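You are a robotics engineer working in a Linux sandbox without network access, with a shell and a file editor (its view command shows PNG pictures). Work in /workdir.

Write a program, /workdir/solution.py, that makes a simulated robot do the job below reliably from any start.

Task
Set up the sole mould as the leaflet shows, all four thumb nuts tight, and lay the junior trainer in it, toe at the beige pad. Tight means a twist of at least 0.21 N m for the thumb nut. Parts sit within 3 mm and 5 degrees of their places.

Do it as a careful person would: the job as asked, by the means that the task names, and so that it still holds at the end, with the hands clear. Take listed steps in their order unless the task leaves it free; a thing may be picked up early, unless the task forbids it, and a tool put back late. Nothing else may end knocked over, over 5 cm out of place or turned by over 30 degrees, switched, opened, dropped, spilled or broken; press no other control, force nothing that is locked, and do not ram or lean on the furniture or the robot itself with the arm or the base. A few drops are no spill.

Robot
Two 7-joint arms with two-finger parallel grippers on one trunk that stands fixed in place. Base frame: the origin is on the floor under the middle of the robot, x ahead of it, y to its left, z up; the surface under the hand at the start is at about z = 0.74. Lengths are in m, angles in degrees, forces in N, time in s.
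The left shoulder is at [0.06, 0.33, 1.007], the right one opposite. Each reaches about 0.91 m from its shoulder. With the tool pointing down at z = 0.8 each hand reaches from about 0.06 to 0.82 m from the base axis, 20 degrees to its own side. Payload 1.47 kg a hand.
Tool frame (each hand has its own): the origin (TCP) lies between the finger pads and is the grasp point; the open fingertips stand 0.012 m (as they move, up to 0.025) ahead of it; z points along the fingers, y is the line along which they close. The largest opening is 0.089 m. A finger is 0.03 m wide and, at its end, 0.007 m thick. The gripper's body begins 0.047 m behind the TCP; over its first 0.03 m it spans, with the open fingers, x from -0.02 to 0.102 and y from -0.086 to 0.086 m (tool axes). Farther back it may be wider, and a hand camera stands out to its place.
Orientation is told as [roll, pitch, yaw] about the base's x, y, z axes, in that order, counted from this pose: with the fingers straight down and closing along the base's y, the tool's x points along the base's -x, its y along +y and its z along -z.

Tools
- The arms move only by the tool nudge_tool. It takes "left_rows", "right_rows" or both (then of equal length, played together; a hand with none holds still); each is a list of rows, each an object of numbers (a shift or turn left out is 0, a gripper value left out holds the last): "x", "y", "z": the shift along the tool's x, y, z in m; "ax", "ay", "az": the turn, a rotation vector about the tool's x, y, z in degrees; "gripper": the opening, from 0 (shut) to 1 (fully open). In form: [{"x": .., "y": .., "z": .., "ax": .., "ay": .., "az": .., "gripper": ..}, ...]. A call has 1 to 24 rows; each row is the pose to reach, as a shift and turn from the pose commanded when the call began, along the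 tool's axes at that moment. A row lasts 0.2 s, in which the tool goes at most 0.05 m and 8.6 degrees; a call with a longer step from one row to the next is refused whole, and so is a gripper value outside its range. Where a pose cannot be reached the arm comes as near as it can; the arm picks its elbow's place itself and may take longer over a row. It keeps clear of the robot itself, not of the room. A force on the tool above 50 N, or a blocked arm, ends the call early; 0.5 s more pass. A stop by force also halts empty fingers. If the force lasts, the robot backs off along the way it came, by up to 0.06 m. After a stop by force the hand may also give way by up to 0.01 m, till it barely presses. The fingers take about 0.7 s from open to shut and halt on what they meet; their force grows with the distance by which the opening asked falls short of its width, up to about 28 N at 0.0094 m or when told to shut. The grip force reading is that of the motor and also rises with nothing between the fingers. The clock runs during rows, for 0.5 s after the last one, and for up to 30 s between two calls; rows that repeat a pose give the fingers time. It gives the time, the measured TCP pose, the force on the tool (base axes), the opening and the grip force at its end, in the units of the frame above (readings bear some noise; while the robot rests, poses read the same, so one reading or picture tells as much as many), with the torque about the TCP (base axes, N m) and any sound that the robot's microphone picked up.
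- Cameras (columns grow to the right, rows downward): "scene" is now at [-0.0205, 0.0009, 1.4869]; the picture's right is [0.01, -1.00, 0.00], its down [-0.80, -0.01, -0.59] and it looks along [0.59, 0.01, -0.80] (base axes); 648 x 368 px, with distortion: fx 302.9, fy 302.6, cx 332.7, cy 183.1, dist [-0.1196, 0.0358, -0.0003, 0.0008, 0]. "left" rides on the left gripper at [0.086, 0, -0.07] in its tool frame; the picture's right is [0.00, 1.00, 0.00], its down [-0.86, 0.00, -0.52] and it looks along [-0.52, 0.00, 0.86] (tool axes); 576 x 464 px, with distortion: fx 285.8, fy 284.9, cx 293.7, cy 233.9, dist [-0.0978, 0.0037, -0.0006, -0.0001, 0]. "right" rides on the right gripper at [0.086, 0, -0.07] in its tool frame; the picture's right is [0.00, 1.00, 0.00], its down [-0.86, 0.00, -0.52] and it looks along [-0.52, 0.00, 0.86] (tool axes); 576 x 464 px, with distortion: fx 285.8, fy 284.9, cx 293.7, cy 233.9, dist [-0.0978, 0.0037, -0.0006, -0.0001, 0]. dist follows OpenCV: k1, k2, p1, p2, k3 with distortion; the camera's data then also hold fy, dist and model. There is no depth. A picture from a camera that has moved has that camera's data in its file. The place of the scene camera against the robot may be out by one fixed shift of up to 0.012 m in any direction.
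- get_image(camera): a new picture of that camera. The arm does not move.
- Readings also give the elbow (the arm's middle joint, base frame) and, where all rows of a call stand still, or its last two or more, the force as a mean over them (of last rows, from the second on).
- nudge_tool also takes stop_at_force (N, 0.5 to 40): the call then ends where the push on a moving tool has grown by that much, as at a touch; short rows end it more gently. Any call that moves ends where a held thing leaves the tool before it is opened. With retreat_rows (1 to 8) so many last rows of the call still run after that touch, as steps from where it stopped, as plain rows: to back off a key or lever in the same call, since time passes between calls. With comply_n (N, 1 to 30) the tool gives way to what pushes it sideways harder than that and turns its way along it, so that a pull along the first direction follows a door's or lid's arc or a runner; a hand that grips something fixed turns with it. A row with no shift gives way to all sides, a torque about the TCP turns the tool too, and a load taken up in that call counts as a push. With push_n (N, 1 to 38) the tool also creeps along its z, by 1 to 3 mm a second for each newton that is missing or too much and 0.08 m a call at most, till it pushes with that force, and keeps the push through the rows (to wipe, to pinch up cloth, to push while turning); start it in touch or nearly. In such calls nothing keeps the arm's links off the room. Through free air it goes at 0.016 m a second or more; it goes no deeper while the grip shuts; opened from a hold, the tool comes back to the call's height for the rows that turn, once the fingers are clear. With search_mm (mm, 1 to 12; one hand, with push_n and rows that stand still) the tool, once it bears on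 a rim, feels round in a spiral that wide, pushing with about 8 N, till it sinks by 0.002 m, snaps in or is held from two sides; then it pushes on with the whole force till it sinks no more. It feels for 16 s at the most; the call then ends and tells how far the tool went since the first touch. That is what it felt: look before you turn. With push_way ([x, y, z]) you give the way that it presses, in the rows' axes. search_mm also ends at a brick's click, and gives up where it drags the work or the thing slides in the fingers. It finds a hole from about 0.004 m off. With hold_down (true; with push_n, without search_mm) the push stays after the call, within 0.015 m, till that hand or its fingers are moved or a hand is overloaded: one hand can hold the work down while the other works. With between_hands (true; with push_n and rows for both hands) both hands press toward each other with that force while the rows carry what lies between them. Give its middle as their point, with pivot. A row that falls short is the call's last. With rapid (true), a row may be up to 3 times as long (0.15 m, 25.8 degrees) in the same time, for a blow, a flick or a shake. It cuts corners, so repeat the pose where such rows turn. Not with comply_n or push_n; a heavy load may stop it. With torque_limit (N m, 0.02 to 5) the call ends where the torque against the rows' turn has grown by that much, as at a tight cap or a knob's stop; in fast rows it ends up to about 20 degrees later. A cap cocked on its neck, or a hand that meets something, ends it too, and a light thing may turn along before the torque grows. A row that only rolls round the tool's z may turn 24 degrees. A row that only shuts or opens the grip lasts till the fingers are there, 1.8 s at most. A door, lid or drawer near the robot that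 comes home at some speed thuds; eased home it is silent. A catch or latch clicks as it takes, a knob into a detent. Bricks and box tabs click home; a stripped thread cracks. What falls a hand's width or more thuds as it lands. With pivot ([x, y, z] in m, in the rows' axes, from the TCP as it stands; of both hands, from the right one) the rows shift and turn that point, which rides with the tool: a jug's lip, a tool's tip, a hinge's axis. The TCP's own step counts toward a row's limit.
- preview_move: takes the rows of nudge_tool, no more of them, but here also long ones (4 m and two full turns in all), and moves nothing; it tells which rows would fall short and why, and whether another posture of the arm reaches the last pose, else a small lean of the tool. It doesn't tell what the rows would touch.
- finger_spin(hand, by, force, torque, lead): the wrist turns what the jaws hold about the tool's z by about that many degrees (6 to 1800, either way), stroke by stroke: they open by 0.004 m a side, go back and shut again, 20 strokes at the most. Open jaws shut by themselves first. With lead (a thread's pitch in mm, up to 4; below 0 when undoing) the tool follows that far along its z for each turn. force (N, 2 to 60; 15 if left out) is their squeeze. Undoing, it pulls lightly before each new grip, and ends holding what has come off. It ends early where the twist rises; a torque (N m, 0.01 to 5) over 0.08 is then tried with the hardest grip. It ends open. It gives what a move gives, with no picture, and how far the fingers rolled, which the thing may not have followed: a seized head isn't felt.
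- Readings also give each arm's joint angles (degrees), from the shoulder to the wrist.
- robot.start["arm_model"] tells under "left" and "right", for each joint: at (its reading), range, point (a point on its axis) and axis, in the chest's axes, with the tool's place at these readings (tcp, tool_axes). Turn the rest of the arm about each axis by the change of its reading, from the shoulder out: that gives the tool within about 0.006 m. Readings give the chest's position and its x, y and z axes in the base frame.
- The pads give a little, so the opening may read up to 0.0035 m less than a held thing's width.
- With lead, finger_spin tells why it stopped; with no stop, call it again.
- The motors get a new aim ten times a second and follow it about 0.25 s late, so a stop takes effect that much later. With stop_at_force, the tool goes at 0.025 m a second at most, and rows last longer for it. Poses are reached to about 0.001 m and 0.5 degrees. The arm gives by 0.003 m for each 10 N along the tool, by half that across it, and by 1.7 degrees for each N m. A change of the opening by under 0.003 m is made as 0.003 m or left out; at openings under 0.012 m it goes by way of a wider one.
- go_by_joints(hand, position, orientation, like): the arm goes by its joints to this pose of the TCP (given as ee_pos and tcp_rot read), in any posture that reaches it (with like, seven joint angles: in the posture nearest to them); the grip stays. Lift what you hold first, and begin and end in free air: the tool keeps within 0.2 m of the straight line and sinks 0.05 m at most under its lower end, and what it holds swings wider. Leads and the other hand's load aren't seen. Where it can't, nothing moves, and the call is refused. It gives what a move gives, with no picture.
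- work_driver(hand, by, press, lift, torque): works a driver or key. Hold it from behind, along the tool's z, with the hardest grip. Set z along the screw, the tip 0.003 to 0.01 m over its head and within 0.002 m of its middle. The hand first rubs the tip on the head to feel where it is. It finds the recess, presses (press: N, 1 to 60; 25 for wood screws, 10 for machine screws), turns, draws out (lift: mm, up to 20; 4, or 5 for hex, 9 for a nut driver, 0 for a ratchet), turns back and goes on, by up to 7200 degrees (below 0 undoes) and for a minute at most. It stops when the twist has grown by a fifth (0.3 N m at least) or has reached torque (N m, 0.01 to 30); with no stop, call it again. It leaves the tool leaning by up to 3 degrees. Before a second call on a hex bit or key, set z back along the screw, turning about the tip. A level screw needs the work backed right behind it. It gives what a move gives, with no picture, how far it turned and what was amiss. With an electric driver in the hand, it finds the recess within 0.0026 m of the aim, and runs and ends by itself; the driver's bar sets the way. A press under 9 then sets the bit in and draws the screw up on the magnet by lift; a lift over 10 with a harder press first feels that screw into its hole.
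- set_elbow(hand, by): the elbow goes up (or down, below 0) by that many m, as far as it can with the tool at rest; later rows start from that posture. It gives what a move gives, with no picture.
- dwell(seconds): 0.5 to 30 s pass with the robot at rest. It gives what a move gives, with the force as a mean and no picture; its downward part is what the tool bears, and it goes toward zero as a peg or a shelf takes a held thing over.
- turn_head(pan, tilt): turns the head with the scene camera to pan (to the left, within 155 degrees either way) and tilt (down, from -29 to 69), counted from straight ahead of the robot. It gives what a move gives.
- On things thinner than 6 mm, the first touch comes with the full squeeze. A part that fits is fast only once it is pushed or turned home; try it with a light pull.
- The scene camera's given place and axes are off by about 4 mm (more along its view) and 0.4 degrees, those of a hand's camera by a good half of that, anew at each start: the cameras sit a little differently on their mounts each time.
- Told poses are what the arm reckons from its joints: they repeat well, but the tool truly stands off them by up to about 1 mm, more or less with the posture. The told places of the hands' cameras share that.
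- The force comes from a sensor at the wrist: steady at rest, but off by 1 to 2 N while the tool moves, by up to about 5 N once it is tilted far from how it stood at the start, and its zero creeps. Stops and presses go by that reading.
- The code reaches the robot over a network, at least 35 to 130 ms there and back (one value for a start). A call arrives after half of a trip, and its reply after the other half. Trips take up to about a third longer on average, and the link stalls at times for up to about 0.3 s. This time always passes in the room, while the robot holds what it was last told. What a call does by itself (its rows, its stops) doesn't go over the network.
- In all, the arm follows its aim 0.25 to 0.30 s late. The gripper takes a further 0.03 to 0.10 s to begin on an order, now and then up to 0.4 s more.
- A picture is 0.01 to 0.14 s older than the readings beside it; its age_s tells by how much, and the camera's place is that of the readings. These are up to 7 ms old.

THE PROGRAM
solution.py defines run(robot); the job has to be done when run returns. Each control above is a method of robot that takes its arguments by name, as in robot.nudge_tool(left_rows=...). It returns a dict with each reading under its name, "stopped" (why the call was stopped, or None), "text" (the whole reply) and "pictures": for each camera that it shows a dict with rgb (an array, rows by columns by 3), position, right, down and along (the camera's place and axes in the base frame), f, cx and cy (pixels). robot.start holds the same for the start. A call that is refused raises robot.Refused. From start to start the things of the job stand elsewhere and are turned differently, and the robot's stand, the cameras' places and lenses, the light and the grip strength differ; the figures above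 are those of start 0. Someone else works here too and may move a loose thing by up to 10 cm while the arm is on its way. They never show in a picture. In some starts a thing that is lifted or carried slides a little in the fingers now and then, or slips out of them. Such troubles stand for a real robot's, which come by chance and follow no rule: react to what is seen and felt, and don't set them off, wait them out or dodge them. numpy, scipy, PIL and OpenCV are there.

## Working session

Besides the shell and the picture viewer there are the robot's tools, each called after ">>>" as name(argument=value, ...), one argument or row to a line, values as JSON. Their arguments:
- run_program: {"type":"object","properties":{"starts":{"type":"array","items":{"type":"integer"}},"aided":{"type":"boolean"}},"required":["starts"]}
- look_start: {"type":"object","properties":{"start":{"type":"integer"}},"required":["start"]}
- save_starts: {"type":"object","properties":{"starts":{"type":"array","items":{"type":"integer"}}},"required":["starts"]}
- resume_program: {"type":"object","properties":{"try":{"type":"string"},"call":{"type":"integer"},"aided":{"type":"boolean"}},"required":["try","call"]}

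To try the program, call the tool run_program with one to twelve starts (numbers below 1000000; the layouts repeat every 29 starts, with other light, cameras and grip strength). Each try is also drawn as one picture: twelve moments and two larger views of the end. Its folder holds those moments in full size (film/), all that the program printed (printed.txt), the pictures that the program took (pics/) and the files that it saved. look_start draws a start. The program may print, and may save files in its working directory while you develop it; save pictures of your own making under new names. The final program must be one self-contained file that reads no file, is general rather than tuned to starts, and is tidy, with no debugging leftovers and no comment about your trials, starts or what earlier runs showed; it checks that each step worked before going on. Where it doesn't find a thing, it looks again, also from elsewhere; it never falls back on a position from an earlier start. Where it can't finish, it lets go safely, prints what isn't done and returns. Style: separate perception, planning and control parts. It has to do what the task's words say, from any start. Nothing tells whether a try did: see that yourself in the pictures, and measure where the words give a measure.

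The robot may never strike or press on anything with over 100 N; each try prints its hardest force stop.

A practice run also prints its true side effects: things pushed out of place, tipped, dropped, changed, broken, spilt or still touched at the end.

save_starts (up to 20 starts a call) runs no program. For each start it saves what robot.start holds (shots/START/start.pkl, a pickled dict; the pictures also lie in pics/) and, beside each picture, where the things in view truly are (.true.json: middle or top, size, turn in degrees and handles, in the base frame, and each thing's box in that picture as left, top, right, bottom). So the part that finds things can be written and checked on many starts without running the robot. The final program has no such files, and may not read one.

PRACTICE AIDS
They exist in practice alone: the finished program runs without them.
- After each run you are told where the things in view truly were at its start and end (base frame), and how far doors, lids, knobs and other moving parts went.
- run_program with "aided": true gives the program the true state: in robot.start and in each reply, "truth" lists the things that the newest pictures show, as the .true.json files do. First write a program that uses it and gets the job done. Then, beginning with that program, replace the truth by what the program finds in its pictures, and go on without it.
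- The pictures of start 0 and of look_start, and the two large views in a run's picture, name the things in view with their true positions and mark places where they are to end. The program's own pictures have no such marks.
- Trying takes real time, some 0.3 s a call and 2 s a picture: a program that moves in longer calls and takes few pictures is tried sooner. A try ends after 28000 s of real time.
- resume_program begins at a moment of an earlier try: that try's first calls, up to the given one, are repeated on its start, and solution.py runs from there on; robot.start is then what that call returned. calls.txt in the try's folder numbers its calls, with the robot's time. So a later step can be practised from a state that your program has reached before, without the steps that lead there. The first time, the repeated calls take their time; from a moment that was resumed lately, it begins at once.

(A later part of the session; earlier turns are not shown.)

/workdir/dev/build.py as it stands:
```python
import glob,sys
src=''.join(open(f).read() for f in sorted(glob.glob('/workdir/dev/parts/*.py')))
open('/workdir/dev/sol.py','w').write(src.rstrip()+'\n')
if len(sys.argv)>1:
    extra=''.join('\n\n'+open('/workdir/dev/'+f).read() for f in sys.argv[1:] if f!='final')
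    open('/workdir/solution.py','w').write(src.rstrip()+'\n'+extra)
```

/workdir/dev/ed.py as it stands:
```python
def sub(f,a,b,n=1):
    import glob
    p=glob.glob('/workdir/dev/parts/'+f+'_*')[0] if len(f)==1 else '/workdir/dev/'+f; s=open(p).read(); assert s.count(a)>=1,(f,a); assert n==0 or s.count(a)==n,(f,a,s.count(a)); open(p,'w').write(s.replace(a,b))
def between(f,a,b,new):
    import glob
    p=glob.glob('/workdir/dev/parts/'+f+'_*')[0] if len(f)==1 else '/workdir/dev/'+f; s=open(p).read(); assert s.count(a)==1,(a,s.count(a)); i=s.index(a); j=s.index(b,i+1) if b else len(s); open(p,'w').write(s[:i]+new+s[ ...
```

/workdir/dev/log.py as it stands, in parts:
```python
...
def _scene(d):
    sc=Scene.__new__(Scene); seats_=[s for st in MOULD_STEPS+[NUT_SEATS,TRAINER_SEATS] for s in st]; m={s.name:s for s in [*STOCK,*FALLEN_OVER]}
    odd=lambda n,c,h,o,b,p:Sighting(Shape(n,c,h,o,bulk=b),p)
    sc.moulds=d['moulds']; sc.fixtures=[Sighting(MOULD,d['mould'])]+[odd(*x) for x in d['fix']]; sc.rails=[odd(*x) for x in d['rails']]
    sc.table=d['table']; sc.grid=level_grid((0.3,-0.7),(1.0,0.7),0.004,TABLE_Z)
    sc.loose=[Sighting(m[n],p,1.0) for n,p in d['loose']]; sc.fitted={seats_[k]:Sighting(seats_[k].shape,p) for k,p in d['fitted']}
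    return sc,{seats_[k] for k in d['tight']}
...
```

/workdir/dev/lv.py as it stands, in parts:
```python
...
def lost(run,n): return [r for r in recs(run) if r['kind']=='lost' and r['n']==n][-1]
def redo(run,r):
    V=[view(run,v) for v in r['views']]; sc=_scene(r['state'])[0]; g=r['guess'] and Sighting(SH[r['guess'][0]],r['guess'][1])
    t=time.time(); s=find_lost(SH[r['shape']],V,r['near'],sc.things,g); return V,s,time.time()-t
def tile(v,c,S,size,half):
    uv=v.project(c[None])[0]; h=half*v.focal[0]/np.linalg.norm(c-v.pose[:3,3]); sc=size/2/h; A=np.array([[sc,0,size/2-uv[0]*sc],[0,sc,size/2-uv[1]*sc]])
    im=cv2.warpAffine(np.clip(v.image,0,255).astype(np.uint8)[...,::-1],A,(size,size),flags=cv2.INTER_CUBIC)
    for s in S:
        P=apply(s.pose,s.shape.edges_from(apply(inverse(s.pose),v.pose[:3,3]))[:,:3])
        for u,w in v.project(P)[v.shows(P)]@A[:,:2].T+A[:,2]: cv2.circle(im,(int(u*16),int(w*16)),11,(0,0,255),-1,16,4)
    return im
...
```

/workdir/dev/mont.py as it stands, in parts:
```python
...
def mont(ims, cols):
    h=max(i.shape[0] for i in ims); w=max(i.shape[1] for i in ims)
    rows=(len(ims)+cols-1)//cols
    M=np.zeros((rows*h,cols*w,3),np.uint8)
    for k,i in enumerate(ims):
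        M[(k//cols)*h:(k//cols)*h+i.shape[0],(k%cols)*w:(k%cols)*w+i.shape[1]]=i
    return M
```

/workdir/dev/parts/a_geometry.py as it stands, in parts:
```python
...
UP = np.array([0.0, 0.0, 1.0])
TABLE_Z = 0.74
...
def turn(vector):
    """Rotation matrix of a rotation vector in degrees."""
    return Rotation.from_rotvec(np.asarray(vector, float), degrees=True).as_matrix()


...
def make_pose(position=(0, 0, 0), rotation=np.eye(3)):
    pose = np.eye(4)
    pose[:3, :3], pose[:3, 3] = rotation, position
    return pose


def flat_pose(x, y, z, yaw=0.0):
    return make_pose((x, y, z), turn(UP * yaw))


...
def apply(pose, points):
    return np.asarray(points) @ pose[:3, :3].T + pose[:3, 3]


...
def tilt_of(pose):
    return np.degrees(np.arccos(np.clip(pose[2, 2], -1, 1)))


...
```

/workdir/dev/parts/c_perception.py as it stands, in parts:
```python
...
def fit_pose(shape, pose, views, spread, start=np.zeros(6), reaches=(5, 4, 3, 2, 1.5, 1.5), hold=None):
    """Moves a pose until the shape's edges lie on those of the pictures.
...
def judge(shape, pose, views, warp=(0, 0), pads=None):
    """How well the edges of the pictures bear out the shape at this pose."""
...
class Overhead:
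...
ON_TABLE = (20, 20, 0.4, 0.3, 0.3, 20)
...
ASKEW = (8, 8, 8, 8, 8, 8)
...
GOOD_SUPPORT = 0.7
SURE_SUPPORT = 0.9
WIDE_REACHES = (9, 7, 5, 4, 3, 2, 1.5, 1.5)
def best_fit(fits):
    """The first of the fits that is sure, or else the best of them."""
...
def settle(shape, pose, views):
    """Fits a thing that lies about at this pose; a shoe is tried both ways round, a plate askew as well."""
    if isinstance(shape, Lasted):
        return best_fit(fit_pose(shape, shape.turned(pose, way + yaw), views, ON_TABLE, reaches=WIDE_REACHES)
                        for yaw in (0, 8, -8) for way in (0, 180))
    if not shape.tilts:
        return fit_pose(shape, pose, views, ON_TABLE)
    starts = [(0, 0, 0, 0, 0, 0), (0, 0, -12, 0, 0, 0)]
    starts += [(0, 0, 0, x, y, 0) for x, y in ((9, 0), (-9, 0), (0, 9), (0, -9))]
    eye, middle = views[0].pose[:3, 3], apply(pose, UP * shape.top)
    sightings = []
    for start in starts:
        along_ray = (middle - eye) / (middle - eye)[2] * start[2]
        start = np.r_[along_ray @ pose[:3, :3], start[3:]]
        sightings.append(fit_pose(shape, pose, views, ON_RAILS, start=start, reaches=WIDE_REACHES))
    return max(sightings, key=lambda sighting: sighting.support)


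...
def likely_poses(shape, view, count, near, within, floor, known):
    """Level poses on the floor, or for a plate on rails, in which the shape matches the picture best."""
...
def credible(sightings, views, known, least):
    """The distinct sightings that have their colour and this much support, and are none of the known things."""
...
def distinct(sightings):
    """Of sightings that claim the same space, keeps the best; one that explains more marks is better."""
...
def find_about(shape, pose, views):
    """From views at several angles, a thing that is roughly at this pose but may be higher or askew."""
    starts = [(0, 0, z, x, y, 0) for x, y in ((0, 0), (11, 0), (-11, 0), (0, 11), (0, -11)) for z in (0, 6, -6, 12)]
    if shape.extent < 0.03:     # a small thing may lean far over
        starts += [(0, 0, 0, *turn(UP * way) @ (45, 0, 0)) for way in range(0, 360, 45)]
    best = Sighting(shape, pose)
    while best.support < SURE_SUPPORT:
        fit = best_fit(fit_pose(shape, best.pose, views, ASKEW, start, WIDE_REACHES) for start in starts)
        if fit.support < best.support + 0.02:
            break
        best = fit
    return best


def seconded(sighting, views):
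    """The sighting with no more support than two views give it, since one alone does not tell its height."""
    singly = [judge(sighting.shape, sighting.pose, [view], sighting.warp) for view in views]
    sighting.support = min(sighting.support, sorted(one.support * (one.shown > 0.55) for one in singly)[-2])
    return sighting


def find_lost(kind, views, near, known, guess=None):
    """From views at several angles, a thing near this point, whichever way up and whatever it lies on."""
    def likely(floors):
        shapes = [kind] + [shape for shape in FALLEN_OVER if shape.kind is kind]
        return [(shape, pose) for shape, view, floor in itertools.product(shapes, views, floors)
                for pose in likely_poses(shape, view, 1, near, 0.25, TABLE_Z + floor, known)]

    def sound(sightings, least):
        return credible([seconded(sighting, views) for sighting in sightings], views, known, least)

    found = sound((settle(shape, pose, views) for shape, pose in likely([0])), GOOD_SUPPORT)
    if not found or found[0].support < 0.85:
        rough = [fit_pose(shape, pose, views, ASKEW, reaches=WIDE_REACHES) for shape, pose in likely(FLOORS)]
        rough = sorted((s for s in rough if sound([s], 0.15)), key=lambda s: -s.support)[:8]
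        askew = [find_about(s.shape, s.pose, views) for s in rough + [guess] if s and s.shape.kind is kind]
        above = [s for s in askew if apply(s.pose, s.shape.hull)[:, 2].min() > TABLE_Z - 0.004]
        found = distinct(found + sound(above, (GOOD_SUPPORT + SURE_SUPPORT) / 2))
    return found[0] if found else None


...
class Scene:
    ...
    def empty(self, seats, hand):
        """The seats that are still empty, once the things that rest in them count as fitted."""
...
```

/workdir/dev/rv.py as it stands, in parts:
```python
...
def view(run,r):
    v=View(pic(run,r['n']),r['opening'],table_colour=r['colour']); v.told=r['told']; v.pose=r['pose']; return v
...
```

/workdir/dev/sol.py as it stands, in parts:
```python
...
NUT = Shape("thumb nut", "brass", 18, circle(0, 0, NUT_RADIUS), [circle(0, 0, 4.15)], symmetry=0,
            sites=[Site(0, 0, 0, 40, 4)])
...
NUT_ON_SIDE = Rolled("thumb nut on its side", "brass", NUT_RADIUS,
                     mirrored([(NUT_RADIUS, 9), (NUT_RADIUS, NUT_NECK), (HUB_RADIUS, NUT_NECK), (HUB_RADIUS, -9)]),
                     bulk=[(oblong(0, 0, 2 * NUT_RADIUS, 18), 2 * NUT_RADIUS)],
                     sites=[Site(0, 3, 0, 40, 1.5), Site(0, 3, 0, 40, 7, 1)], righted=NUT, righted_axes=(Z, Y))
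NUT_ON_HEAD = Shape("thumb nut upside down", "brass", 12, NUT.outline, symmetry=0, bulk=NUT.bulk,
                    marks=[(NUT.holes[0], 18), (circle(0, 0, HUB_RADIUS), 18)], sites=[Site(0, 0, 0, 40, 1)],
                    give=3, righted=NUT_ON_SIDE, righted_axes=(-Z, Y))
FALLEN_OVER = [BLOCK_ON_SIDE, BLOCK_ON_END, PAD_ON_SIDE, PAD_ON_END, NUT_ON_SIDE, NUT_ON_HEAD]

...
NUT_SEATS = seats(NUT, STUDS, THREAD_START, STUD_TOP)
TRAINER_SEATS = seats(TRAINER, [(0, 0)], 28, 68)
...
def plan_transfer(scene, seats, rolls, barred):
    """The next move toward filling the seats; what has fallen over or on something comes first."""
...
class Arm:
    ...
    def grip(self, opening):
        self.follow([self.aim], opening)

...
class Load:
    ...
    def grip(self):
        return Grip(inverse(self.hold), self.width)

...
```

```bash
cd /workdir/dev; cat parts/g_job.py; cat log.py; cat lv.py
```

```text
# ======================================================================================
# The job
# ======================================================================================


class Stuck(Exception):
    """The job cannot go on."""


class Job:
    def __init__(self, robot):
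        self.arms = {hand: Arm(robot, hand) for hand in HANDS}
        self.scene = None
        self.load = None
        self.tight = set()

    def do(self):
        self.survey()
        for shape in STOCK:
            self.search(shape)
        self.fill(MOULD_STEPS)
        self.review()
        self.fill(MOULD_STEPS + [NUT_SEATS])
        for seat in NUT_SEATS:
            self.tighten(seat)
        self.fill(MOULD_STEPS + [TRAINER_SEATS])

    # ---- getting about

    def go(self, arm, pose, opening=None):
        """Takes an empty hand to the pose, or as far above it as is clear."""
        obstacles = self.scene.obstacles() if self.scene else []
        points = np.vstack([gripper_points(arm.opening), gripper_points(opening or arm.opening)])
        arm.travel(lifted_clear(arm.hand, pose, points, obstacles), points, obstacles, opening)

    def park(self, arm):
        if gap(arm.pose, parking_pose(arm.hand))[0] > 0.02:
            try:
                self.go(arm, parking_pose(arm.hand))
            except Mishap:
                if gap(arm.pose, parking_pose(arm.hand))[0] > 0.05:
                    raise
            arm.lift_elbow()

    def use(self, hand):
        """The arm of this hand, with the other one out of its way."""
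        for arm in self.arms.values():
            if arm.hand != hand or arm.cramped or abs(arm.reading("joint angles")[2]) > 70:
                self.park(arm)
        return self.arms[hand]

    # ---- looking

    def survey(self):
        """Looks the table over with both hands, and sets each camera right against the mould."""
        views, moulds = [], {}
        for hand in HANDS:
            arm = self.use(hand)
            wide = [arm.look_from(pose) for pose in survey_poses(hand)]
            arm.table_colour = np.median([view.table_colour for view in wide], axis=0)
            rough = (moulds.get(HANDS[0]) or self.seek_mould(arm, wide)).pose
            close = [arm.look_from(pose) for pose in calibration_poses(hand, apply(rough, UP * MOULD.top))]
            useful = [view for view in wide + close if judge(MOULD, rough, [view]).shown > 0.55]
            arm.mount, moulds[hand] = calibrate(useful, rough)
            if moulds[hand].support < FAIR_SUPPORT:
                raise Stuck("the mould could not be measured")
            for view in wide:
                view.pose = view.told @ arm.mount
            views += wide
        self.scene = Scene(views, moulds)

    @staticmethod
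    def seek_mould(arm, views):
        elsewhere = (arm.look_from(camera_above(x, y, 0.38, 90 * side_of(arm.hand)))
                     for x, y in ((0.6, 0.02), (0.55, -0.12), (0.5, 0.25)))
        for view in itertools.chain(views[::-1], elsewhere):
            if mould := find_mould(view):
                return mould
        raise Stuck("the mould was not found")

    def look_round(self, point):
        """Pictures of the point from several sides, as far as the nearer hand gets there."""
        hand, views = HANDS[int(point[1] < 0)], []
        for pose in search_poses(hand, point):
            arm = self.use(hand)
            with suppress(Mishap):
                self.go(arm, pose, FULL_OPENING)
            views.append(arm.look())
        return views

    def search(self, kind, last_seen=None):
        """Looks for missing things of this kind: where one was last seen, then all over the table."""
        scene, points = self.scene, STATIONS
        if last_seen:
            points = [last_seen.place * (1, 1, 0) + UP * TABLE_Z]
            points += sorted(STATIONS, key=lambda station: np.linalg.norm(station - last_seen.place))
        for point in itertools.takewhile(lambda _: scene.missing(kind), points):
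            views = self.look_round(point)
            while scene.missing(kind) and (thing := find_lost(kind, views, point, scene.things, last_seen)):
                scene.loose.append(thing)

    def review(self):
        """Looks the mould over, and finds what has been knocked out of place in it."""
        for thing in self.scene.review(self.look_round(self.scene.fixtures[0].place + UP * 0.03)):
            self.search(thing.shape, thing)

    # ---- moving the parts

    def fill(self, steps):
        """Brings things into the seats, always those of the first step that is not complete."""
        scene, barred, hand, tries = self.scene, set(), HANDS[0], Counter()
        while empty := next(filter(None, (scene.empty(step, hand) for step in steps)), None):
            kind = empty[0].shape
            tries[kind] += 1
            if tries[kind] > 2 * STOCK[kind] + 14:
                raise Stuck(f"a {kind.name} could not be put in")
            if scene.missing(kind):
                self.search(kind)
                if scene.missing(kind):
                    raise Stuck(f"a {kind.name} was not found")
                continue
            rolls = {hand: arm.roll for hand, arm in self.arms.items()}
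            plan = plan_transfer(scene, empty, rolls, barred) or plan_transfer(scene, empty, rolls, ())
            if not plan:
                raise Stuck(f"no hand can take the {kind.name}")
            self.attempt(plan, empty if plan.seat in empty else [plan.seat], barred)
            hand = plan.hand

    def attempt(self, plan, seats, barred):
        """One try at a transfer, with a search for whatever goes astray and a look at what it may have hit."""
        missing, upsetting = {shape: self.scene.missing(shape) for shape in STOCK}, False
        try:
            self.transfer(plan, seats, barred)
        except Mishap:
            upsetting = bool(self.load and self.scene.fitted)
            self.empty_hand()
        for shape in STOCK:
            if self.scene.missing(shape) > missing[shape]:
                self.search(shape, plan.thing)
        if upsetting:
            self.review()

    def transfer(self, plan, seats, barred):
        """Takes a thing to a seat or to a place on the table; a grip that does not come off is barred."""
        arm, way = self.use(plan.hand), (plan.hand, plan.thing, plan.grip)
        plan = self.close_in(arm, plan, seats)
        barred.add(way)
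        if not plan:
            raise Mishap("there is no room for that grip")
        self.take(arm, plan)
        if plan.seat.entry:
            seat, goal = self.bring(seats)
            self.load.insert(goal, seat.entry)
        else:
            goal = plan.goal
            self.lay_down(goal @ plan.grip.pose)
        self.release(goal)
        barred.discard(way)

    def close_in(self, arm, plan, seats):
        """Brings the open fingers just above the thing, looking on the way; gives the plan as it then is."""
        thing = plan.thing
        for back in (0.06, 0.0):
            above = lifted_clear(arm.hand, plan.pick, gripper_points(plan.opening), self.scene.obstacles())
            self.go(arm, above @ make_pose((0, 0, -back)), plan.opening)
            believed = thing.pose
            self.scene.check_up(arm.look(), thing, self.scene.moulds[arm.hand][2, 3])
            if thing not in self.scene.loose or gap(thing.pose, believed)[0] > 0.008:
                raise Mishap(f"the {thing.shape.name} has been moved")
            plan = plan_grip(self.scene, arm.hand, thing, plan.grip, seats, arm.roll)
            if not plan:
                break
        return plan

    def take(self, arm, plan):
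        above = raised(plan.pick, arm.aim[2, 3] - plan.pick[2, 3])
        arm.move(above, opening=plan.opening)
        if arm.feel(plan.pick, 0.004) or arm.pose[2, 3] - plan.pick[2, 3] < 0.002:
            arm.grip(0)
        load = Load(arm, plan)
        if not load.held or arm.opening > plan.opening - 0.003:
            arm.grip(plan.opening)
            arm.slide(above, 0.01)
            raise Mishap(f"the fingers did not close on the {plan.thing.shape.name}")
        self.load = load
        if not arm.slide(raised(arm.aim, LIFT), 0.012) or not load.held:
            raise Mishap(f"the {load.shape.name} did not come up")
        if load.shape.swings or (plan.grip.cost > AWKWARD and load.shape.extent > 0.05 and not load.shape.righted):
            load.measure()      # how low it hangs

    def bring(self, seats):
        """Carries the load over the best of the seats, as it is held."""
        load, arm = self.load, self.load.arm
        for _ in range(3):
            put = plan_put(self.scene, arm.hand, load.thing, load.grip, seats, arm.roll)
            if not put and stray(load.shape, load.hold, inverse(load.plan.grip.pose)) < 0.005:
                put = 0, load.plan.seat, load.plan.goal
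            if not put:
                break
            _, seat, goal = put
            load.carry(load.tool_for(raised(goal, seat.entry + HOVER)), self.scene.obstacles(without=load.thing))
            if not load.measure():
                return seat, goal
        raise Mishap(f"the {load.shape.name} cannot be put in as it is held")

    def lay_down(self, tool):
        """Takes the tool to this pose over the table, or until the load touches down."""
        load, arm = self.load, self.load.arm
        load.carry(tool, self.scene.obstacles(without=load.thing))
        arm.feel(raised(arm.aim, tool[2, 3] - arm.aim[2, 3]), 0.004)

    def release(self, pose):
        """Lets the load go and sees whether it rests in this pose; if not, it counts as missing."""
        load, self.load = self.load, None
        thing, shape = load.thing, load.shape
        thing.pose = load.pose
        if shape.righted and tilt_of(pose) > 45:
            pose = min((alike @ shape.righting for alike in shape.alike(pose)), key=tilt_of)
            thing.shape, thing.pose = shape.righted, pose
        held = load.arm.gripping
        load.let_go()
        if seen := held and find_resting(thing.shape, pose, [load.arm.look()]):
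            thing.pose = seen.pose
        else:
            self.scene.loose.remove(thing)

    def empty_hand(self):
        """Lays what the hand still holds on the table, or else notes that it has gone."""
        load = self.load
        if not load:
            return
        arm, pose = load.arm, load.pose
        arm.grip(0)
        if arm.gripping:
            pose, tool = plan_set_down(self.scene, load.plan, load.grip, arm.roll)
            with suppress(Mishap):
                self.lay_down(tool)
        self.release(pose)

    # ---- the nuts

    def reach_nut(self, seat, strokes, turned):
        """Brings the open fingers down round the nut in this seat."""
        arm = self.use(strokes.hand)
        spinner = Spinner(arm, self.scene.moulds[arm.hand] @ seat.pose, strokes, turned)
        self.go(arm, spinner.tool_at(0), spinner.opening)
        if not spinner.engage():
            spinner.leave()
            raise Stuck("the fingers do not get round a thumb nut")
        return spinner

    def tighten(self, seat):
        """Runs the nut down its stud stroke by stroke and draws it tight."""
        plans = plan_strokes(self.scene, seat)
        if not plans:
            raise Stuck("no hand can turn one of the thumb nuts")
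        quick, firm = plans
        spinner = self.reach_nut(seat, quick, 0.0)
        down = spinner.run_down()
        self.scene.fitted[seat].pose = spinner.nut_pose()
        if down and firm is not quick:
            spinner.leave()
            spinner = self.reach_nut(seat, firm, spinner.turned)
        if down and spinner.draw_tight():
            self.tight.add(seat)
        spinner.leave()
        if seat not in self.tight:
            raise Stuck("a thumb nut could not be tightened")

    def withdraw(self):
        self.empty_hand()
        for arm in self.arms.values():
            with suppress(Mishap):
                self.park(arm)

    def left_to_do(self):
        fitted = self.scene.fitted if self.scene else {}
        undone = [f"{seat.shape.name} not in place" for step in MOULD_STEPS + [NUT_SEATS, TRAINER_SEATS]
                  for seat in step if seat not in fitted]
        return undone + ["thumb nut not tight" for seat in NUT_SEATS if seat not in self.tight]


def run(robot):
    job = Job(robot)
    try:
        job.do()
    except (Stuck, Mishap, robot.Refused) as trouble:
        print(f"Stopped: {trouble}.")
    job.withdraw()
    undone = job.left_to_do()
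    print("Not done: " + ", ".join(dict.fromkeys(undone)) + "." if undone else "The mould is set up and the trainer lies in it.")
# ---- DEV LOGGING (not part of the final program)
import time as _t, pickle as _pk, traceback as _tb, os as _os, base64 as _b64, zlib as _z
np.set_printoptions(precision=2,suppress=True,linewidth=220)
_F=open('log.txt','w'); _S={'n':0,'t':0,'truth':{}, 'job':None}
def L(*a): print('[%d %.0fs]'%(_S['n'],_S['t']),*a,file=_F,flush=True)
def _pp(P): return '%s yaw %.1f tilt %.1f'%(P[:3,3]*1000,yaw_of(P),tilt_of(P))
def _dd(A,B): return '%s %s'%((B[:3,3]-A[:3,3])*1000,turn_vector(B[:3,:3]@A[:3,:3].T))
class _R:
    def __init__(s,r): s.r=r; s.start=r.start; s.Refused=r.Refused
    def __getattr__(s,name):
        def f(**k):
            try: out=getattr(s.r,name)(**k)
            except s.Refused as e:
                _S['n']+=1; L('REFUSED',name,str(e)[:300]); raise
            _S['n']+=1; _S['t']=out.get('time',_S['t'])
            if name=='get_image':
                _S['last']=out.get('truth')
                for t in out.get('truth') or []:
                    if 'centre' in t: _S['truth'].setdefault(t['name'],[]).append((_S['n'],t['centre'],t.get('yaw'),t.get('tilt')))
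            elif name!='preview_move':
                h='left' if 'left_rows' in k or k.get('hand')=='left' else 'right'
                rows=k.get(h+'_rows',[]); snd={a:b for a,b in out.items() if 'sound' in a or 'heard' in a or 'microphone' in a}
                _S['n']>_LONG and _mi(Exception(),'long'); L('   .',name[:5],h[0],len(rows),{a:b for a,b in k.items() if 'rows' not in a and a!='hand'} or '',np.array(out[h+'_ee_pos'])*1000,'F',out[h+'_force'],'T',out[h+'_ft_torque'],'w',out[h+'_gripper_width'],out[h+'_finger_force'],'j',np.round(out[h+'_joint angles']).astype(int),('STOP '+out['stopped'][:150]) if out['stopped'] else '',('SOUND %s'%snd) if snd else '')
            return out
        return f
_NM={'sole pad':'brown sole pad'}
def _true(sh,P):
    c=apply(P,sh.middle); T=[t for t in _S.get('last') or [] if t['name']==_NM.get(sh.name,sh.kind.name) and 'centre' in t]
    if not T: return ''
    t=min(T,key=lambda t:np.linalg.norm(c-t['centre'])); p=360/max(1,sh.symmetry)
    return 'vs truth %s %.1f tilt %s'%((c-t['centre'])*1000,(yaw_of(P)-t['yaw']+p/2)%p-p/2,t.get('tilt'))
def _wrap(owner,name,post=None,pre=None):
    f=owner[name] if isinstance(owner,dict) else getattr(owner,name)
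    def g(*a,**k):
        t=_t.process_time(); c=pre(*a,**k) if pre else None
        r=f(*a,**k)
        if post: post(r,c,_t.process_time()-t,*a,**k)
        return r
    if isinstance(owner,dict): owner[name]=g
    else: setattr(owner,name,g)
_G=globals(); _REC=[]
def _rec(kind,shape,view,**k): _REC.append(dict(kind=kind,n=_S['n'],shape=shape.name,pose=view.pose,told=view.told,colour=view.table_colour,opening=_S['opening'],truth=_S.get('last'),**k))
_wrap(Arm,'look',lambda r,c,dt,arm:(_S.update(opening=arm.opening),r.__dict__.update(n=_S['n'],opening=arm.opening,truth=_S.get('last'))))
_wrap(_G,'find_held',lambda r,c,dt,sh,e,tool,v,q:(_rec('held',sh,v,expected=e,tool=tool,got=r[0].pose),L('  held',sh.name,'SLID' if r[1] else '','sup %.2f shown %.2f'%(r[0].support,r[0].shown),np.array(r[0].warp),'d(tool)',_dd(inverse(tool)@e,inverse(tool)@r[0].pose),_true(sh,r[0].pose),'%.1fs'%dt)))
_wrap(_G,'find_swing',lambda r,c,dt,sh,e,tool,v,q:(_rec('held',sh,v,expected=e,tool=tool,got=e),L('  swing',r,'squash %.0f'%q,_true(sh,e))))
def _rest(r,c,dt,sh,e,v):
    if _S.get('seats'): return
    _rec('near',sh,v[0],expected=e,got=r.pose if r else e); L('  rest',sh.name,*(('sup %.2f shown %.2f'%(r.support,r.shown),'d',_dd(e,r.pose)) if r else ('NONE',)),'goal',_true(sh,e))
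_wrap(_G,'find_resting',_rest)
def _lost(r,c,dt,kind,views,near,known,guess=None):
    _REC.append(dict(kind='lost',n=_S['n'],shape=kind.name,views=[dict(n=v.n,pose=v.pose,told=v.told,colour=v.table_colour,opening=v.opening,truth=v.truth) for v in views],near=near,state=_state(_S['job']),guess=guess and (guess.shape.name,guess.pose),got=r and (r.shape.name,r.pose)))
    _S['last']=sum((v.truth or [] for v in views),[])
    L('  LOST?',kind.name,*((r.shape.name,_pp(r.pose),'sup %.0f'%(100*r.support),_true(r.shape,r.pose)) if r else ('not found near',near*1000)),'%.1fs'%dt)
_wrap(_G,'find_lost',_lost)
_wrap(Scene,'check_up',lambda r,c,dt,s,v,t,f:(_rec('check',t.shape,v,expected=c[0],got=t.pose),L('  check',t.shape.name,'d',_dd(c[0],t.pose),'sup %.2f'%judge(t.shape,t.pose,[v]).support,_true(t.shape,t.pose),'LOST %s'%[x.shape.name for x in c[1] if x not in s.loose] if any(x not in s.loose for x in c[1]) else '','%.1fs'%dt)),lambda s,v,t,f:(t.pose,list(s.loose)))
def _review(r,c,dt,s,views):
    _REC.append(dict(kind='review',n=_S['n'],shape='',views=[dict(n=v.n,pose=v.pose,told=v.told,colour=v.table_colour,opening=v.opening,truth=v.truth) for v in views],state=c))
    L('  REVIEW',[t.shape.name for t in r],'%.1fs'%dt)
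_wrap(Scene,'review',_review,lambda s,v:_state(_S['job']))
_wrap(Scene,'take_in',lambda r,c,dt,s,*a,**k:L('  take_in',[(x.shape.name,_pp(x.pose),round(x.support,2)) for x in s.loose if x not in c] if c else len(s.loose),'missing',{sh.name:s.missing(sh) for sh in STOCK if s.missing(sh)},'%.1fs'%dt),lambda s,*a,**k:list(s.loose))
_wrap(_G,'calibrate',lambda r,c,dt,v,m:L('calib',len(v),r[0][:3,3]*1000,turn_vector(r[0]),_pp(r[1].pose),'%.2f'%r[1].support,'%.1fs'%dt))
def _state(job):
    sc=job.scene; seats_=[s for st in MOULD_STEPS+[NUT_SEATS,TRAINER_SEATS] for s in st]
    odd=lambda t:(t.shape.name,t.shape.colour,t.shape.height,t.shape.outline,t.shape.bulk,t.pose)
    return dict(moulds=sc.moulds,mould=sc.fixtures[0].pose,fix=[odd(t) for t in sc.fixtures[1:]],rails=[odd(t) for t in sc.rails],table=sc.table,
      loose=[(t.shape.name,t.pose) for t in sc.loose],fitted=[(seats_.index(s),t.pose) for s,t in sc.fitted.items()],tight=[seats_.index(s) for s in job.tight],
      arms={h:(a.mount,a.table_colour) for h,a in job.arms.items()})
def _scene(d):
    sc=Scene.__new__(Scene); seats_=[s for st in MOULD_STEPS+[NUT_SEATS,TRAINER_SEATS] for s in st]; m={s.name:s for s in [*STOCK,*FALLEN_OVER]}
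    odd=lambda n,c,h,o,b,p:Sighting(Shape(n,c,h,o,bulk=b),p)
    sc.moulds=d['moulds']; sc.fixtures=[Sighting(MOULD,d['mould'])]+[odd(*x) for x in d['fix']]; sc.rails=[odd(*x) for x in d['rails']]
    sc.table=d['table']; sc.grid=level_grid((0.3,-0.7),(1.0,0.7),0.004,TABLE_Z)
    sc.loose=[Sighting(m[n],p,1.0) for n,p in d['loose']]; sc.fitted={seats_[k]:Sighting(seats_[k].shape,p) for k,p in d['fitted']}
    return sc,{seats_[k] for k in d['tight']}
_ST={}; _MV=[]
_wrap(Arm,'_rows',lambda r,c,dt,a,poses,o:_MV.append(dict(n=_S['n']+1,hand=a.hand,aim=a.aim,before=a.pose,last=poses[-1],rows=len(poses),stopped=a.readings['stopped'])))
def _snap(*a,**k):
    _ST[_S['n']]=_state(_S['job']); _pk.dump(_ST,open('states.pkl','wb')); _pk.dump(_REC,open('rec.pkl','wb')); _pk.dump(_MV,open('moves.pkl','wb'))
def _plan(p,c,dt,sc,seats_,*a,**kw):
    if not p: return L('PLAN none',seats_[0].shape.name)
    L('PLAN',p.thing.shape.name,p.hand,'at %s lean %d skew %d cost %.1f open +%.0f'%((p.grip.pose[:2,3]*1000).round(),p.grip.lean,p.grip.skew,p.cost,(p.opening-p.grip.width)*1000),_pp(p.thing.pose),'->',_pp(p.goal),'' if p.seat in seats_ else 'RELAY','%.1fs'%dt)
_wrap(_G,'plan_transfer',_plan,_snap)
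_wrap(_G,'plan_strokes',lambda r,c,dt,*a:L('STROKES',[(x.hand,x.grip.lean,int(x.heading),int(x.length)) for x in r],'%.1fs'%dt),_snap)
_wrap(Load,'lower',lambda r,c,dt,s,g,e:L('  lower from',c,'to %.1f of %.1f'%(r*1000,e*1000),_dd(g,s.pose)),lambda s,g,e:_dd(g,s.pose))
_wrap(Spinner,'_meets',lambda r,c,dt,s,t:L('  meets',t,r,s.arm.readings['stopped'] and s.arm.readings['stopped'][:20]))
_wrap(Spinner,'leave',lambda r,c,dt,s:L('  nut turned %.0f'%s.turned))
class _Abort(BaseException): pass
_MOST=22; _LONG=1600
def _mi(s,*a):
    Exception.__init__(s,*a); L('MISHAP',*a); _S.setdefault('mis',[]).append((_S['n'],a[0][:60]))
    if len(_S['mis'])>_MOST or _S['n']>_LONG: raise _Abort()
Mishap.__init__=_mi
_wrap(Job,'__init__',lambda r,c,dt,s,*a:_S.update(job=s))
_run=run
def run(robot):
    t=_t.time(); L('cpus',_os.cpu_count())
    try: _run(_R(robot))
    except BaseException: L(_tb.format_exc()); print(_tb.format_exc()[-400:])
    if _S['job'].scene: _snap()
    _pk.dump(_S['truth'],open('truth.pkl','wb'))
    L('END'); print('t=%.0f calls %d cpu %.0f'%(_S['t'],_S['n'],_t.process_time()),[(n,m[4:40]) for n,m in _S.get('mis',[])[:8]])
from t22 import *; from t22 import _scene
def lost(run,n): return [r for r in recs(run) if r['kind']=='lost' and r['n']==n][-1]
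def redo(run,r):
    V=[view(run,v) for v in r['views']]; sc=_scene(r['state'])[0]; g=r['guess'] and Sighting(SH[r['guess'][0]],r['guess'][1])
    t=time.time(); s=find_lost(SH[r['shape']],V,r['near'],sc.things,g); return V,s,time.time()-t
def tile(v,c,S,size,half):
    uv=v.project(c[None])[0]; h=half*v.focal[0]/np.linalg.norm(c-v.pose[:3,3]); sc=size/2/h; A=np.array([[sc,0,size/2-uv[0]*sc],[0,sc,size/2-uv[1]*sc]])
    im=cv2.warpAffine(np.clip(v.image,0,255).astype(np.uint8)[...,::-1],A,(size,size),flags=cv2.INTER_CUBIC)
    for s in S:
        P=apply(s.pose,s.shape.edges_from(apply(inverse(s.pose),v.pose[:3,3]))[:,:3])
        for u,w in v.project(P)[v.shows(P)]@A[:,:2].T+A[:,2]: cv2.circle(im,(int(u*16),int(w*16)),11,(0,0,255),-1,16,4)
    return im
if __name__=='__main__':
    ims=[]; size=int(os.environ.get('SZ',230))
    for a in sys.argv[1:]:
        run,ns=a.split(':')
        for n in ns.split(','):
            r=lost(run,int(n))
            if os.environ.get('REDO'): V,s,dt=redo(run,r); print(run,n,*((s.shape.name,(s.place*1000).round(),round(yaw_of(s.pose)),round(tilt_of(s.pose)),round(s.support,2)) if s else ('none',)),'%.0fs'%dt)
            else: V=[view(run,v) for v in r['views']]; s=r['got'] and Sighting(SH[r['got'][0]],r['got'][1])
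            near=s is None or os.environ.get('NEAR'); c=r['near']+UP*.02 if near else apply(s.pose,s.shape.middle); half=float(os.environ.get('H',0)) or (0.15 if near else max(s.shape.extent*1.5,0.035))
            T=[tile(v,c,[s] if s else [],size,half) for v in V]; cv2.putText(T[0],'%s %s'%(run[9:],n),(3,14),0,.5,(255,255,0)); ims+=T
    cv2.imwrite('/workdir/tmp/a.png',mont(ims,int(os.environ.get('C',6))))
```

```bash
cd /workdir/dev; REDO=1 ./py lv.py 025_start125:431 025_start117:669; cat t22.py; cat t45.py; cat t33.py; cat mkres.py
```

```text
025_start125 431 none 19s
025_start117 669 none 95s
from rv import *; import time
import sol; src=open('log.py').read(); exec(src[src.index('def _scene'):src.index('_ST={}')])
from t5 import simulate
def first_scene(run,k=0): return _scene(list(pickle.load(open(rdir(run)+'/states.pkl','rb')).values())[k])[0]
if __name__=='__main__':
  for run in sys.argv[1:]:
    print(run); simulate(first_scene(run),say=False)
from t22 import *; from t22 import _scene
for a in sys.argv[1:]:
    run,n=a.split(':'); n=int(n)
    ST=pickle.load(open(rdir(run)+'/states.pkl','rb')); k=max(x for x in ST if x<=n); sc=_scene(ST[k])[0]
    step=next(st for st in MOULD_STEPS+[NUT_SEATS,TRAINER_SEATS] if any(s not in sc.fitted for s in st) and any(t.shape.kind is st[0].shape for t in sc.loose))
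    print(a,k,step[0].shape.name)
    for it in range(7):
        e=sc.empty(step,'left')
        if not e or not any(t.shape.kind is step[0].shape for t in sc.loose): break
        t=time.time(); p=plan_transfer(sc,e,{'left':0,'right':0},set())
        if not p: print('   none %.0fs'%(time.time()-t),[(x.shape.name,(x.place*1000).round(),round(tilt_of(x.pose)),can_take(sc,x)) for x in sc.loose if x.shape.kind is step[0].shape]); break
        print('   ',p.thing.shape.name,(p.thing.place*1000).round(),p.hand,'lean',p.grip.lean,'w %.0f cost %.1f'%(p.grip.width*1000,p.cost),'->',(p.goal[:3,3]*1000).round(),'' if p.seat in e else 'RELAY','%.0fs'%(time.time()-t))
        th=p.thing; th.pose=p.goal
        if th.shape.righted and tilt_of(p.goal)>45:
            th.pose=min((al@th.shape.righting for al in th.shape.alike(p.goal)),key=tilt_of); th.shape=th.shape.righted
from t22 import *; from t22 import _scene
run=sys.argv[1]; n=int(sys.argv[2]); name=sys.argv[3]
ST=pickle.load(open(rdir(run)+'/states.pkl','rb')); k=max(x for x in ST if x<=n); sc=_scene(ST[k])[0]
T=[t for t in sc.loose if t.shape.name==name]
for t in T:
    print(k,t.place*1000,yaw_of(t.pose),tilt_of(t.pose))
    for hand in HANDS:
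        rows=[]
        for g in grips(t.shape):
            for P in t.shape.alike(t.pose):
                tool=P@g.approach; s=strain(hand,tool[None],LIFT)[0]
                if np.isfinite(s):
                    pts=apply(raised(tool,t.shape.give*MM),gripper_points(g.width+.007))
                    rm=[(round(room_for(pts,[o]),1),o.shape.name) for o in sc.obstacles()]
                    rows.append((min(rm),round(g.cost,1),g.lean,g.skew,(g.pose[:2,3]*1000).round().tolist()))
        print(hand,len(rows)); [print('  ',r) for r in sorted(rows,reverse=True)[:5]]
im=np.full((700,1400,3),255,np.uint8); im[sc.table.T[::-1,::-1].repeat(4,0).repeat(4,1)[:700,:1400]]=(250,230,210)
for o in sc.obstacles():
    for ol,top in o.shape.bulk:
        P=apply(o.pose,at_height(ol*MM,0)); cv2.polylines(im,[np.column_stack([700-P[:,1]*1000,1000-P[:,0]*1000]).astype(np.int32)],True,(0,0,255) if o in T else (0,0,0))
cv2.imwrite('/workdir/tmp/a.png',cv2.resize(im,None,fx=.7,fy=.7,interpolation=cv2.INTER_AREA))
# mkres.py RUN N : writes res.py, which restores the scene saved at or before call N in place of the survey
import sys,pickle,zlib,base64
ST=pickle.load(open(f'/workdir/runs/{sys.argv[1]}/states.pkl','rb')); k=max(x for x in ST if x<=int(sys.argv[2])); print('state of call',k)
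open('res.py','w').write('''_RES=_pk.loads(_z.decompress(_b64.b64decode(%r)))
def _restore(self):
    self.scene,self.tight=_scene(_RES)
    for h,a in self.arms.items(): a.mount,a.table_colour=_RES['arms'][h]
Job.survey=_restore
'''%base64.b64encode(zlib.compress(pickle.dumps(ST[k]))))
```

View /workdir/tmp/a.png

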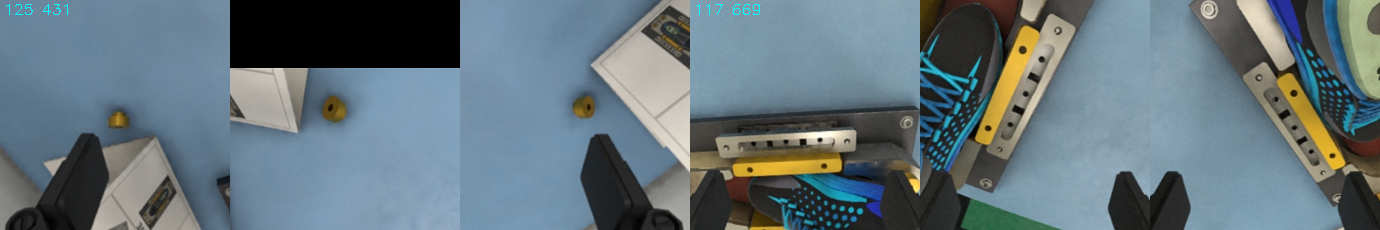

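```bash
cd /workdir/dev; cat > t47.py <<'E'
from lv import *
run='025_start125'; r=lost(run,431); V=[view(run,v) for v in r['views']]; sc=_scene(r['state'])[0]
for v in V:
    print([ (t['centre'],t.get('yaw'),t.get('tilt'),t.get('size')) for t in v.truth or [] if 'nut' in t['name']] if hasattr(v,'truth') else None)
T=[t for vv in r['views'] for t in vv['truth'] or [] if 'nut' in t['name']]
t=min(T,key=lambda t:np.linalg.norm(np.array(t['centre'])-r['near'])); print(t)
c=np.array(t['centre'])
S=[]
for way in range(0,360,15):
    P=make_pose(c,turn(turn(UP*way)@(46,0,0)))@make_pose(-NUT.middle)
    f=fit_pose(NUT,P,V,ASKEW,reaches=WIDE_REACHES); S.append(f)
S.sort(key=lambda s:-s.support)
for s in S[:4]: print(s.support,s.place*1000,tilt_of(s.pose),[round(judge(NUT,s.pose,[v],s.warp).support,2) for v in V],apply(s.pose,NUT.hull)[:,2].min())
cv2.imwrite('/workdir/tmp/a.png',mont([tile(v,c,[],330,0.03) for v in V]+[tile(v,c,S[:1],330,0.03) for v in V],3))
E
./py t47.py; cat dbg.py
```

```text
from lv import *; from t22 import _scene
for a in sys.argv[1:]:
    run,n=a.split(':'); r=lost(run,int(n)); V=[view(run,v) for v in r['views']]; known=_scene(r['state'])[0].things; kind=SH[r['shape']]
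    print(run,n,r['near'],{(tuple(np.round(np.array(t['centre'])*1000).astype(int).tolist()),t.get('yaw'),t.get('tilt')) for v in r['views'] for t in v['truth'] or [] if t['name'].endswith(r['shape']) and np.linalg.norm(t['centre']-r['near'])<0.2 and not any(np.linalg.norm(apply(k.pose,k.shape.middle)-t['centre'])<0.005 for k in known)})
    for shape in [kind]+[s for s in FALLEN_OVER if s.kind is kind]:
        P=[p for v in V for f in FLOORS for p in likely_poses(shape,v,1,r['near'],0.25,TABLE_Z+f,known)]
        R=[fit_pose(shape,p,V,ASKEW,reaches=WIDE_REACHES) for p in P]; R=[s for s in R if credible([s],V,known,0)]; R.sort(key=lambda s:-s.support)
        print(' ',shape.name,len(P))
        for s in R[:3]:
            a=s.support; b=seconded(s,V).support; f=find_about(shape,s.pose,V)
            print('     ',(s.place*1000).round(),round(yaw_of(s.pose)),round(tilt_of(s.pose)),'%.2f %.2f'%(a,b),'->',(apply(f.pose,shape.middle)*1000).round(),round(yaw_of(f.pose)),round(tilt_of(f.pose)),'%.2f'%f.support,['%.2f/%.1f'%(j.support,j.shown) for j in (judge(shape,f.pose,[v],f.warp) for v in V)],bool(credible([f],V,known,0)))Traceback (most recent call last):
  File "/workdir/dev/t47.py", line 2, in <module>
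    run='025_start125'; r=lost(run,431); V=[view(run,v) for v in r['views']]; sc=_scene(r['state'])[0]
                                                                                 ^^^^^^
NameError: name '_scene' is not defined. Did you mean: 'Scene'?
```

View /workdir/tmp/a.png

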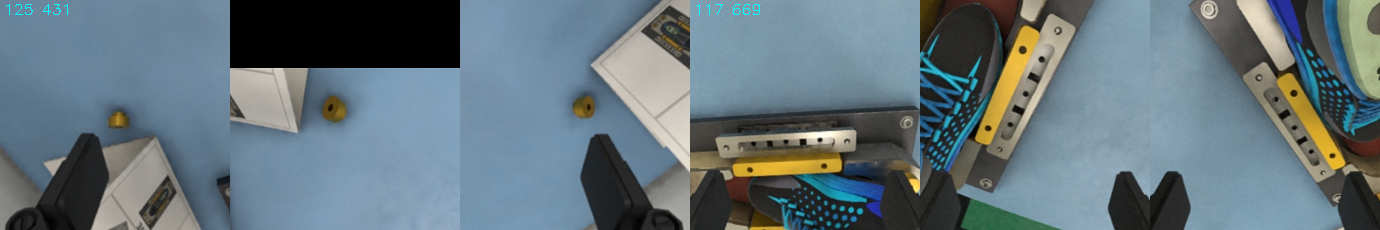

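```bash
cd /workdir/dev; sed -i '1s/.*/from lv import *; from t22 import _scene/' t47.py; ./py t47.py; ./py dbg.py 025_start125:431
```

```text
None
None
None
{'name': 'thumb nut', 'centre': [0.865, -0.201, 0.752], 'size': [0.028, 0.028, 0.018], 'yaw': -33.0, 'tilt': 46, 'foot_top_z': [0.733, 0.772]}
0.8959899749373433 [ 863.07 -207.03  745.32] 47.44881359560003 [np.float64(0.71), np.float64(0.99), np.float64(0.99)] 0.7352758603871452
0.8877192982456139 [ 862.93 -206.98  745.47] 47.39838358814002 [np.float64(0.68), np.float64(1.0), np.float64(0.98)] 0.7354168140387529
0.8854636591478696 [ 862.82 -206.93  745.54] 47.30626176010258 [np.float64(0.67), np.float64(1.0), np.float64(0.99)] 0.7354914960760127
0.8809523809523809 [ 862.8  -206.89  745.57] 47.16486982804446 [np.float64(0.65), np.float64(1.0), np.float64(0.99)] 0.7355078213567389
025_start125 431 [ 0.86 -0.21  0.74] {((865, -201, 752), -33.0, 46)}
  thumb nut 9
      [645.  19. 776.] 0 9 0.44 0.00 -> [646.  20. 793.] -1 42 0.99 ['0.00/0.0', '0.99/1.0', '0.00/0.0'] True
      [ 869. -200.  737.] 0 14 0.40 0.40 -> [ 868. -200.  745.] 0 18 0.60 ['0.46/1.0', '0.64/1.0', '0.70/1.0'] True
      [677. -19. 810.] 0 8 0.40 0.00 -> [668. -21. 829.] -1 42 1.00 ['0.00/0.0', '1.00/1.0', '0.00/0.0'] True
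  thumb nut on its side 15
      [ 866. -200.  739.] 46 7 0.53 0.45 -> [ 867. -201.  752.] 36 27 0.62 ['0.57/1.0', '0.60/1.0', '0.68/1.0'] True
      [604.  53. 805.] -47 0 0.39 0.00 -> [602.  55. 824.] -48 1 0.56 ['0.00/0.0', '0.56/0.6', '0.00/0.0'] True
      [587. -14. 808.] -168 6 0.37 0.28 -> [590. -20. 827.] -161 18 0.55 ['0.63/0.8', '0.48/1.0', '0.00/0.0'] True
  thumb nut upside down 12
      [671. -11. 808.] 0 6 0.58 0.00 -> [671. -11. 817.] 0 7 0.57 ['0.00/0.0', '0.57/1.0', '0.00/0.0'] True
      [641.  25. 777.] 0 8 0.55 0.00 -> [643.  27. 787.] 0 39 0.62 ['0.00/0.0', '0.62/1.0', '0.00/0.0'] True
      [689.  35. 774.] 0 4 0.32 0.00 -> [688.  38. 782.] 0 4 0.37 ['0.57/0.0', '0.36/1.0', '0.00/0.0'] True
```

View /workdir/tmp/a.png

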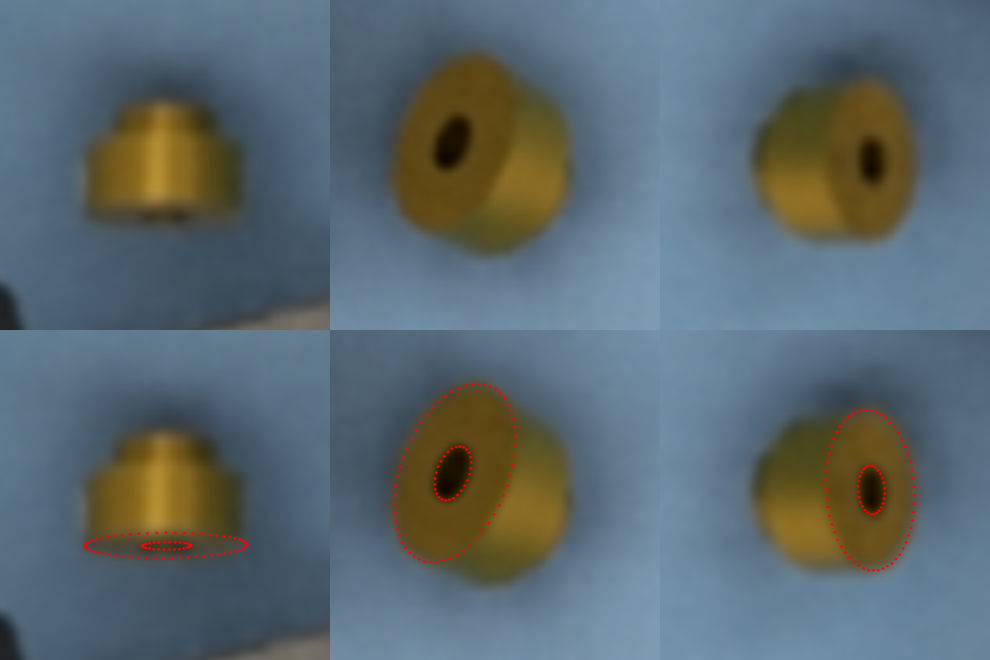

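```bash
cd /workdir/dev; cat > /tmp/e5.py <<'E'
from ed import *
sub('c',"""    if shape.extent < 0.03:     # a small thing may lean far over
        starts += [(0, 0, 0, *turn(UP * way) @ (45, 0, 0)) for way in range(0, 360, 45)]
""","")
sub('c','''    """Fits a thing that lies about at this pose; a shoe is tried both ways round, a plate askew as well."""
''','''    """Fits a thing that lies about at this pose; a shoe both ways round, a nut leaning and a plate askew as well."""
''')
sub('c','''    if not shape.tilts:
        return fit_pose(shape, pose, views, ON_TABLE)
''','''    if shape is NUT and len(views) > 1:
        ways = [(pose, ON_TABLE)] + [(pose @ flat_pose(0, 0, 0, yaw) @ NUT_LEANING, ASKEW) for yaw in range(0, 360, 30)]
        return best_fit(fit_pose(shape, way, views, spread) for way, spread in ways)
    if not shape.tilts:
        return fit_pose(shape, pose, views, ON_TABLE)
''')
sub('b','''FALLEN_OVER = [''','''NUT_LEANING = make_pose((0, 0.0066, 0.006), turn((47, 0, 0)))       # on the rims of its hub and its head
FALLEN_OVER = [''')
sub('c','''        found = distinct(found + sound(above, (GOOD_SUPPORT + SURE_SUPPORT) / 2))
''','''        least = GOOD_SUPPORT if kind.marks else 0.8     # among other things a plain outline is soon mistaken
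        found = distinct(found + sound(above, least))
''')
E
./py /tmp/e5.py; python3 build.py;  REDO=1 ./py lv.py 025_start125:431 025_start117:669; cat > t48.py <<'E'
from lv import *; from t22 import _scene
for a in sys.argv[1:]:
    run,n=a.split(':'); r=lost(run,int(n)); V,s,dt=redo(run,r); sc=_scene(r['state'])[0]; sc.loose.append(s)
    e=sc.empty(NUT_SEATS if s.shape is NUT else TRAINER_SEATS,'left')
    sc.loose=[t for t in sc.loose if t is s or t.shape is not s.shape]
    p=plan_transfer(sc,e,{'left':0,'right':0},set())
    print(p and (p.thing.shape.name,(p.thing.place*1000).round(),p.hand,'lean',p.grip.lean,'w %.0f cost %.1f'%(p.grip.width*1000,p.cost),'->',(p.goal[:3,3]*1000).round(),'' if p.seat in e else 'RELAY',p.pick[:3,:].round(3)))
E
./py t48.py 025_start125:431 025_start117:669
```

```text
025_start125 431 none 11s
025_start117 669 junior trainer [502.   3. 794.] -92 20 0.77 94sTraceback (most recent call last):
  File "/workdir/dev/t48.py", line 4, in <module>
    e=sc.empty(NUT_SEATS if s.shape is NUT else TRAINER_SEATS,'left')
                            ^^^^^^^
AttributeError: 'NoneType' object has no attribute 'shape'
```

View /workdir/tmp/a.png

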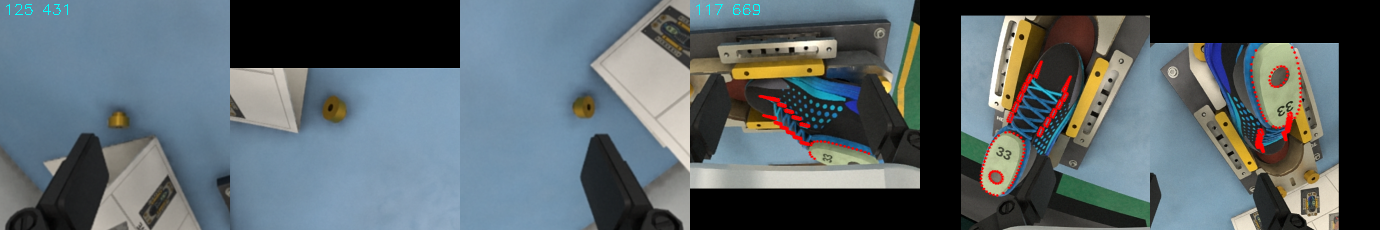

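```bash
cd /workdir/dev; cat > t47.py <<'E'
from lv import *; from t22 import _scene
run='025_start125'; r=lost(run,431); V=[view(run,v) for v in r['views']]; sc=_scene(r['state'])[0]
for shape in (NUT,NUT_ON_SIDE,NUT_ON_HEAD):
  for v in V:
    for p in likely_poses(shape,v,1,r['near'],0.25,TABLE_Z,sc.things):
        s=settle(NUT,flat_pose(*p[:3,3]),V); print(shape.name,p[:3,3]*1000,s.place*1000,tilt_of(s.pose),s.support,seconded(s,V).support,len(credible([s],V,sc.things,0.7)))
E
./py t47.py
```

```text
thumb nut [ 861.92 -202.75  740.  ] [ 860.4  -209.23  746.37] 55.28222671435758 0.5583959899749373 0.37969924812030076 0
thumb nut [ 863.92 -198.75  740.  ] [ 862.95 -207.    745.5 ] 47.444490395712506 0.8912280701754385 0.8912280701754385 0
thumb nut on its side [ 865.96 -202.31  740.  ] [ 862.99 -207.    745.4 ] 47.405139625827175 0.8842105263157893 0.8842105263157893 0
thumb nut on its side [ 869.56 -203.51  740.  ] [ 863.05 -207.02  745.25] 47.41763509437543 0.8924812030075188 0.8924812030075188 0
thumb nut upside down [ 865.92 -201.15  740.  ] [ 862.95 -207.    745.46] 47.438691877024326 0.8842105263157893 0.8842105263157893 0
```

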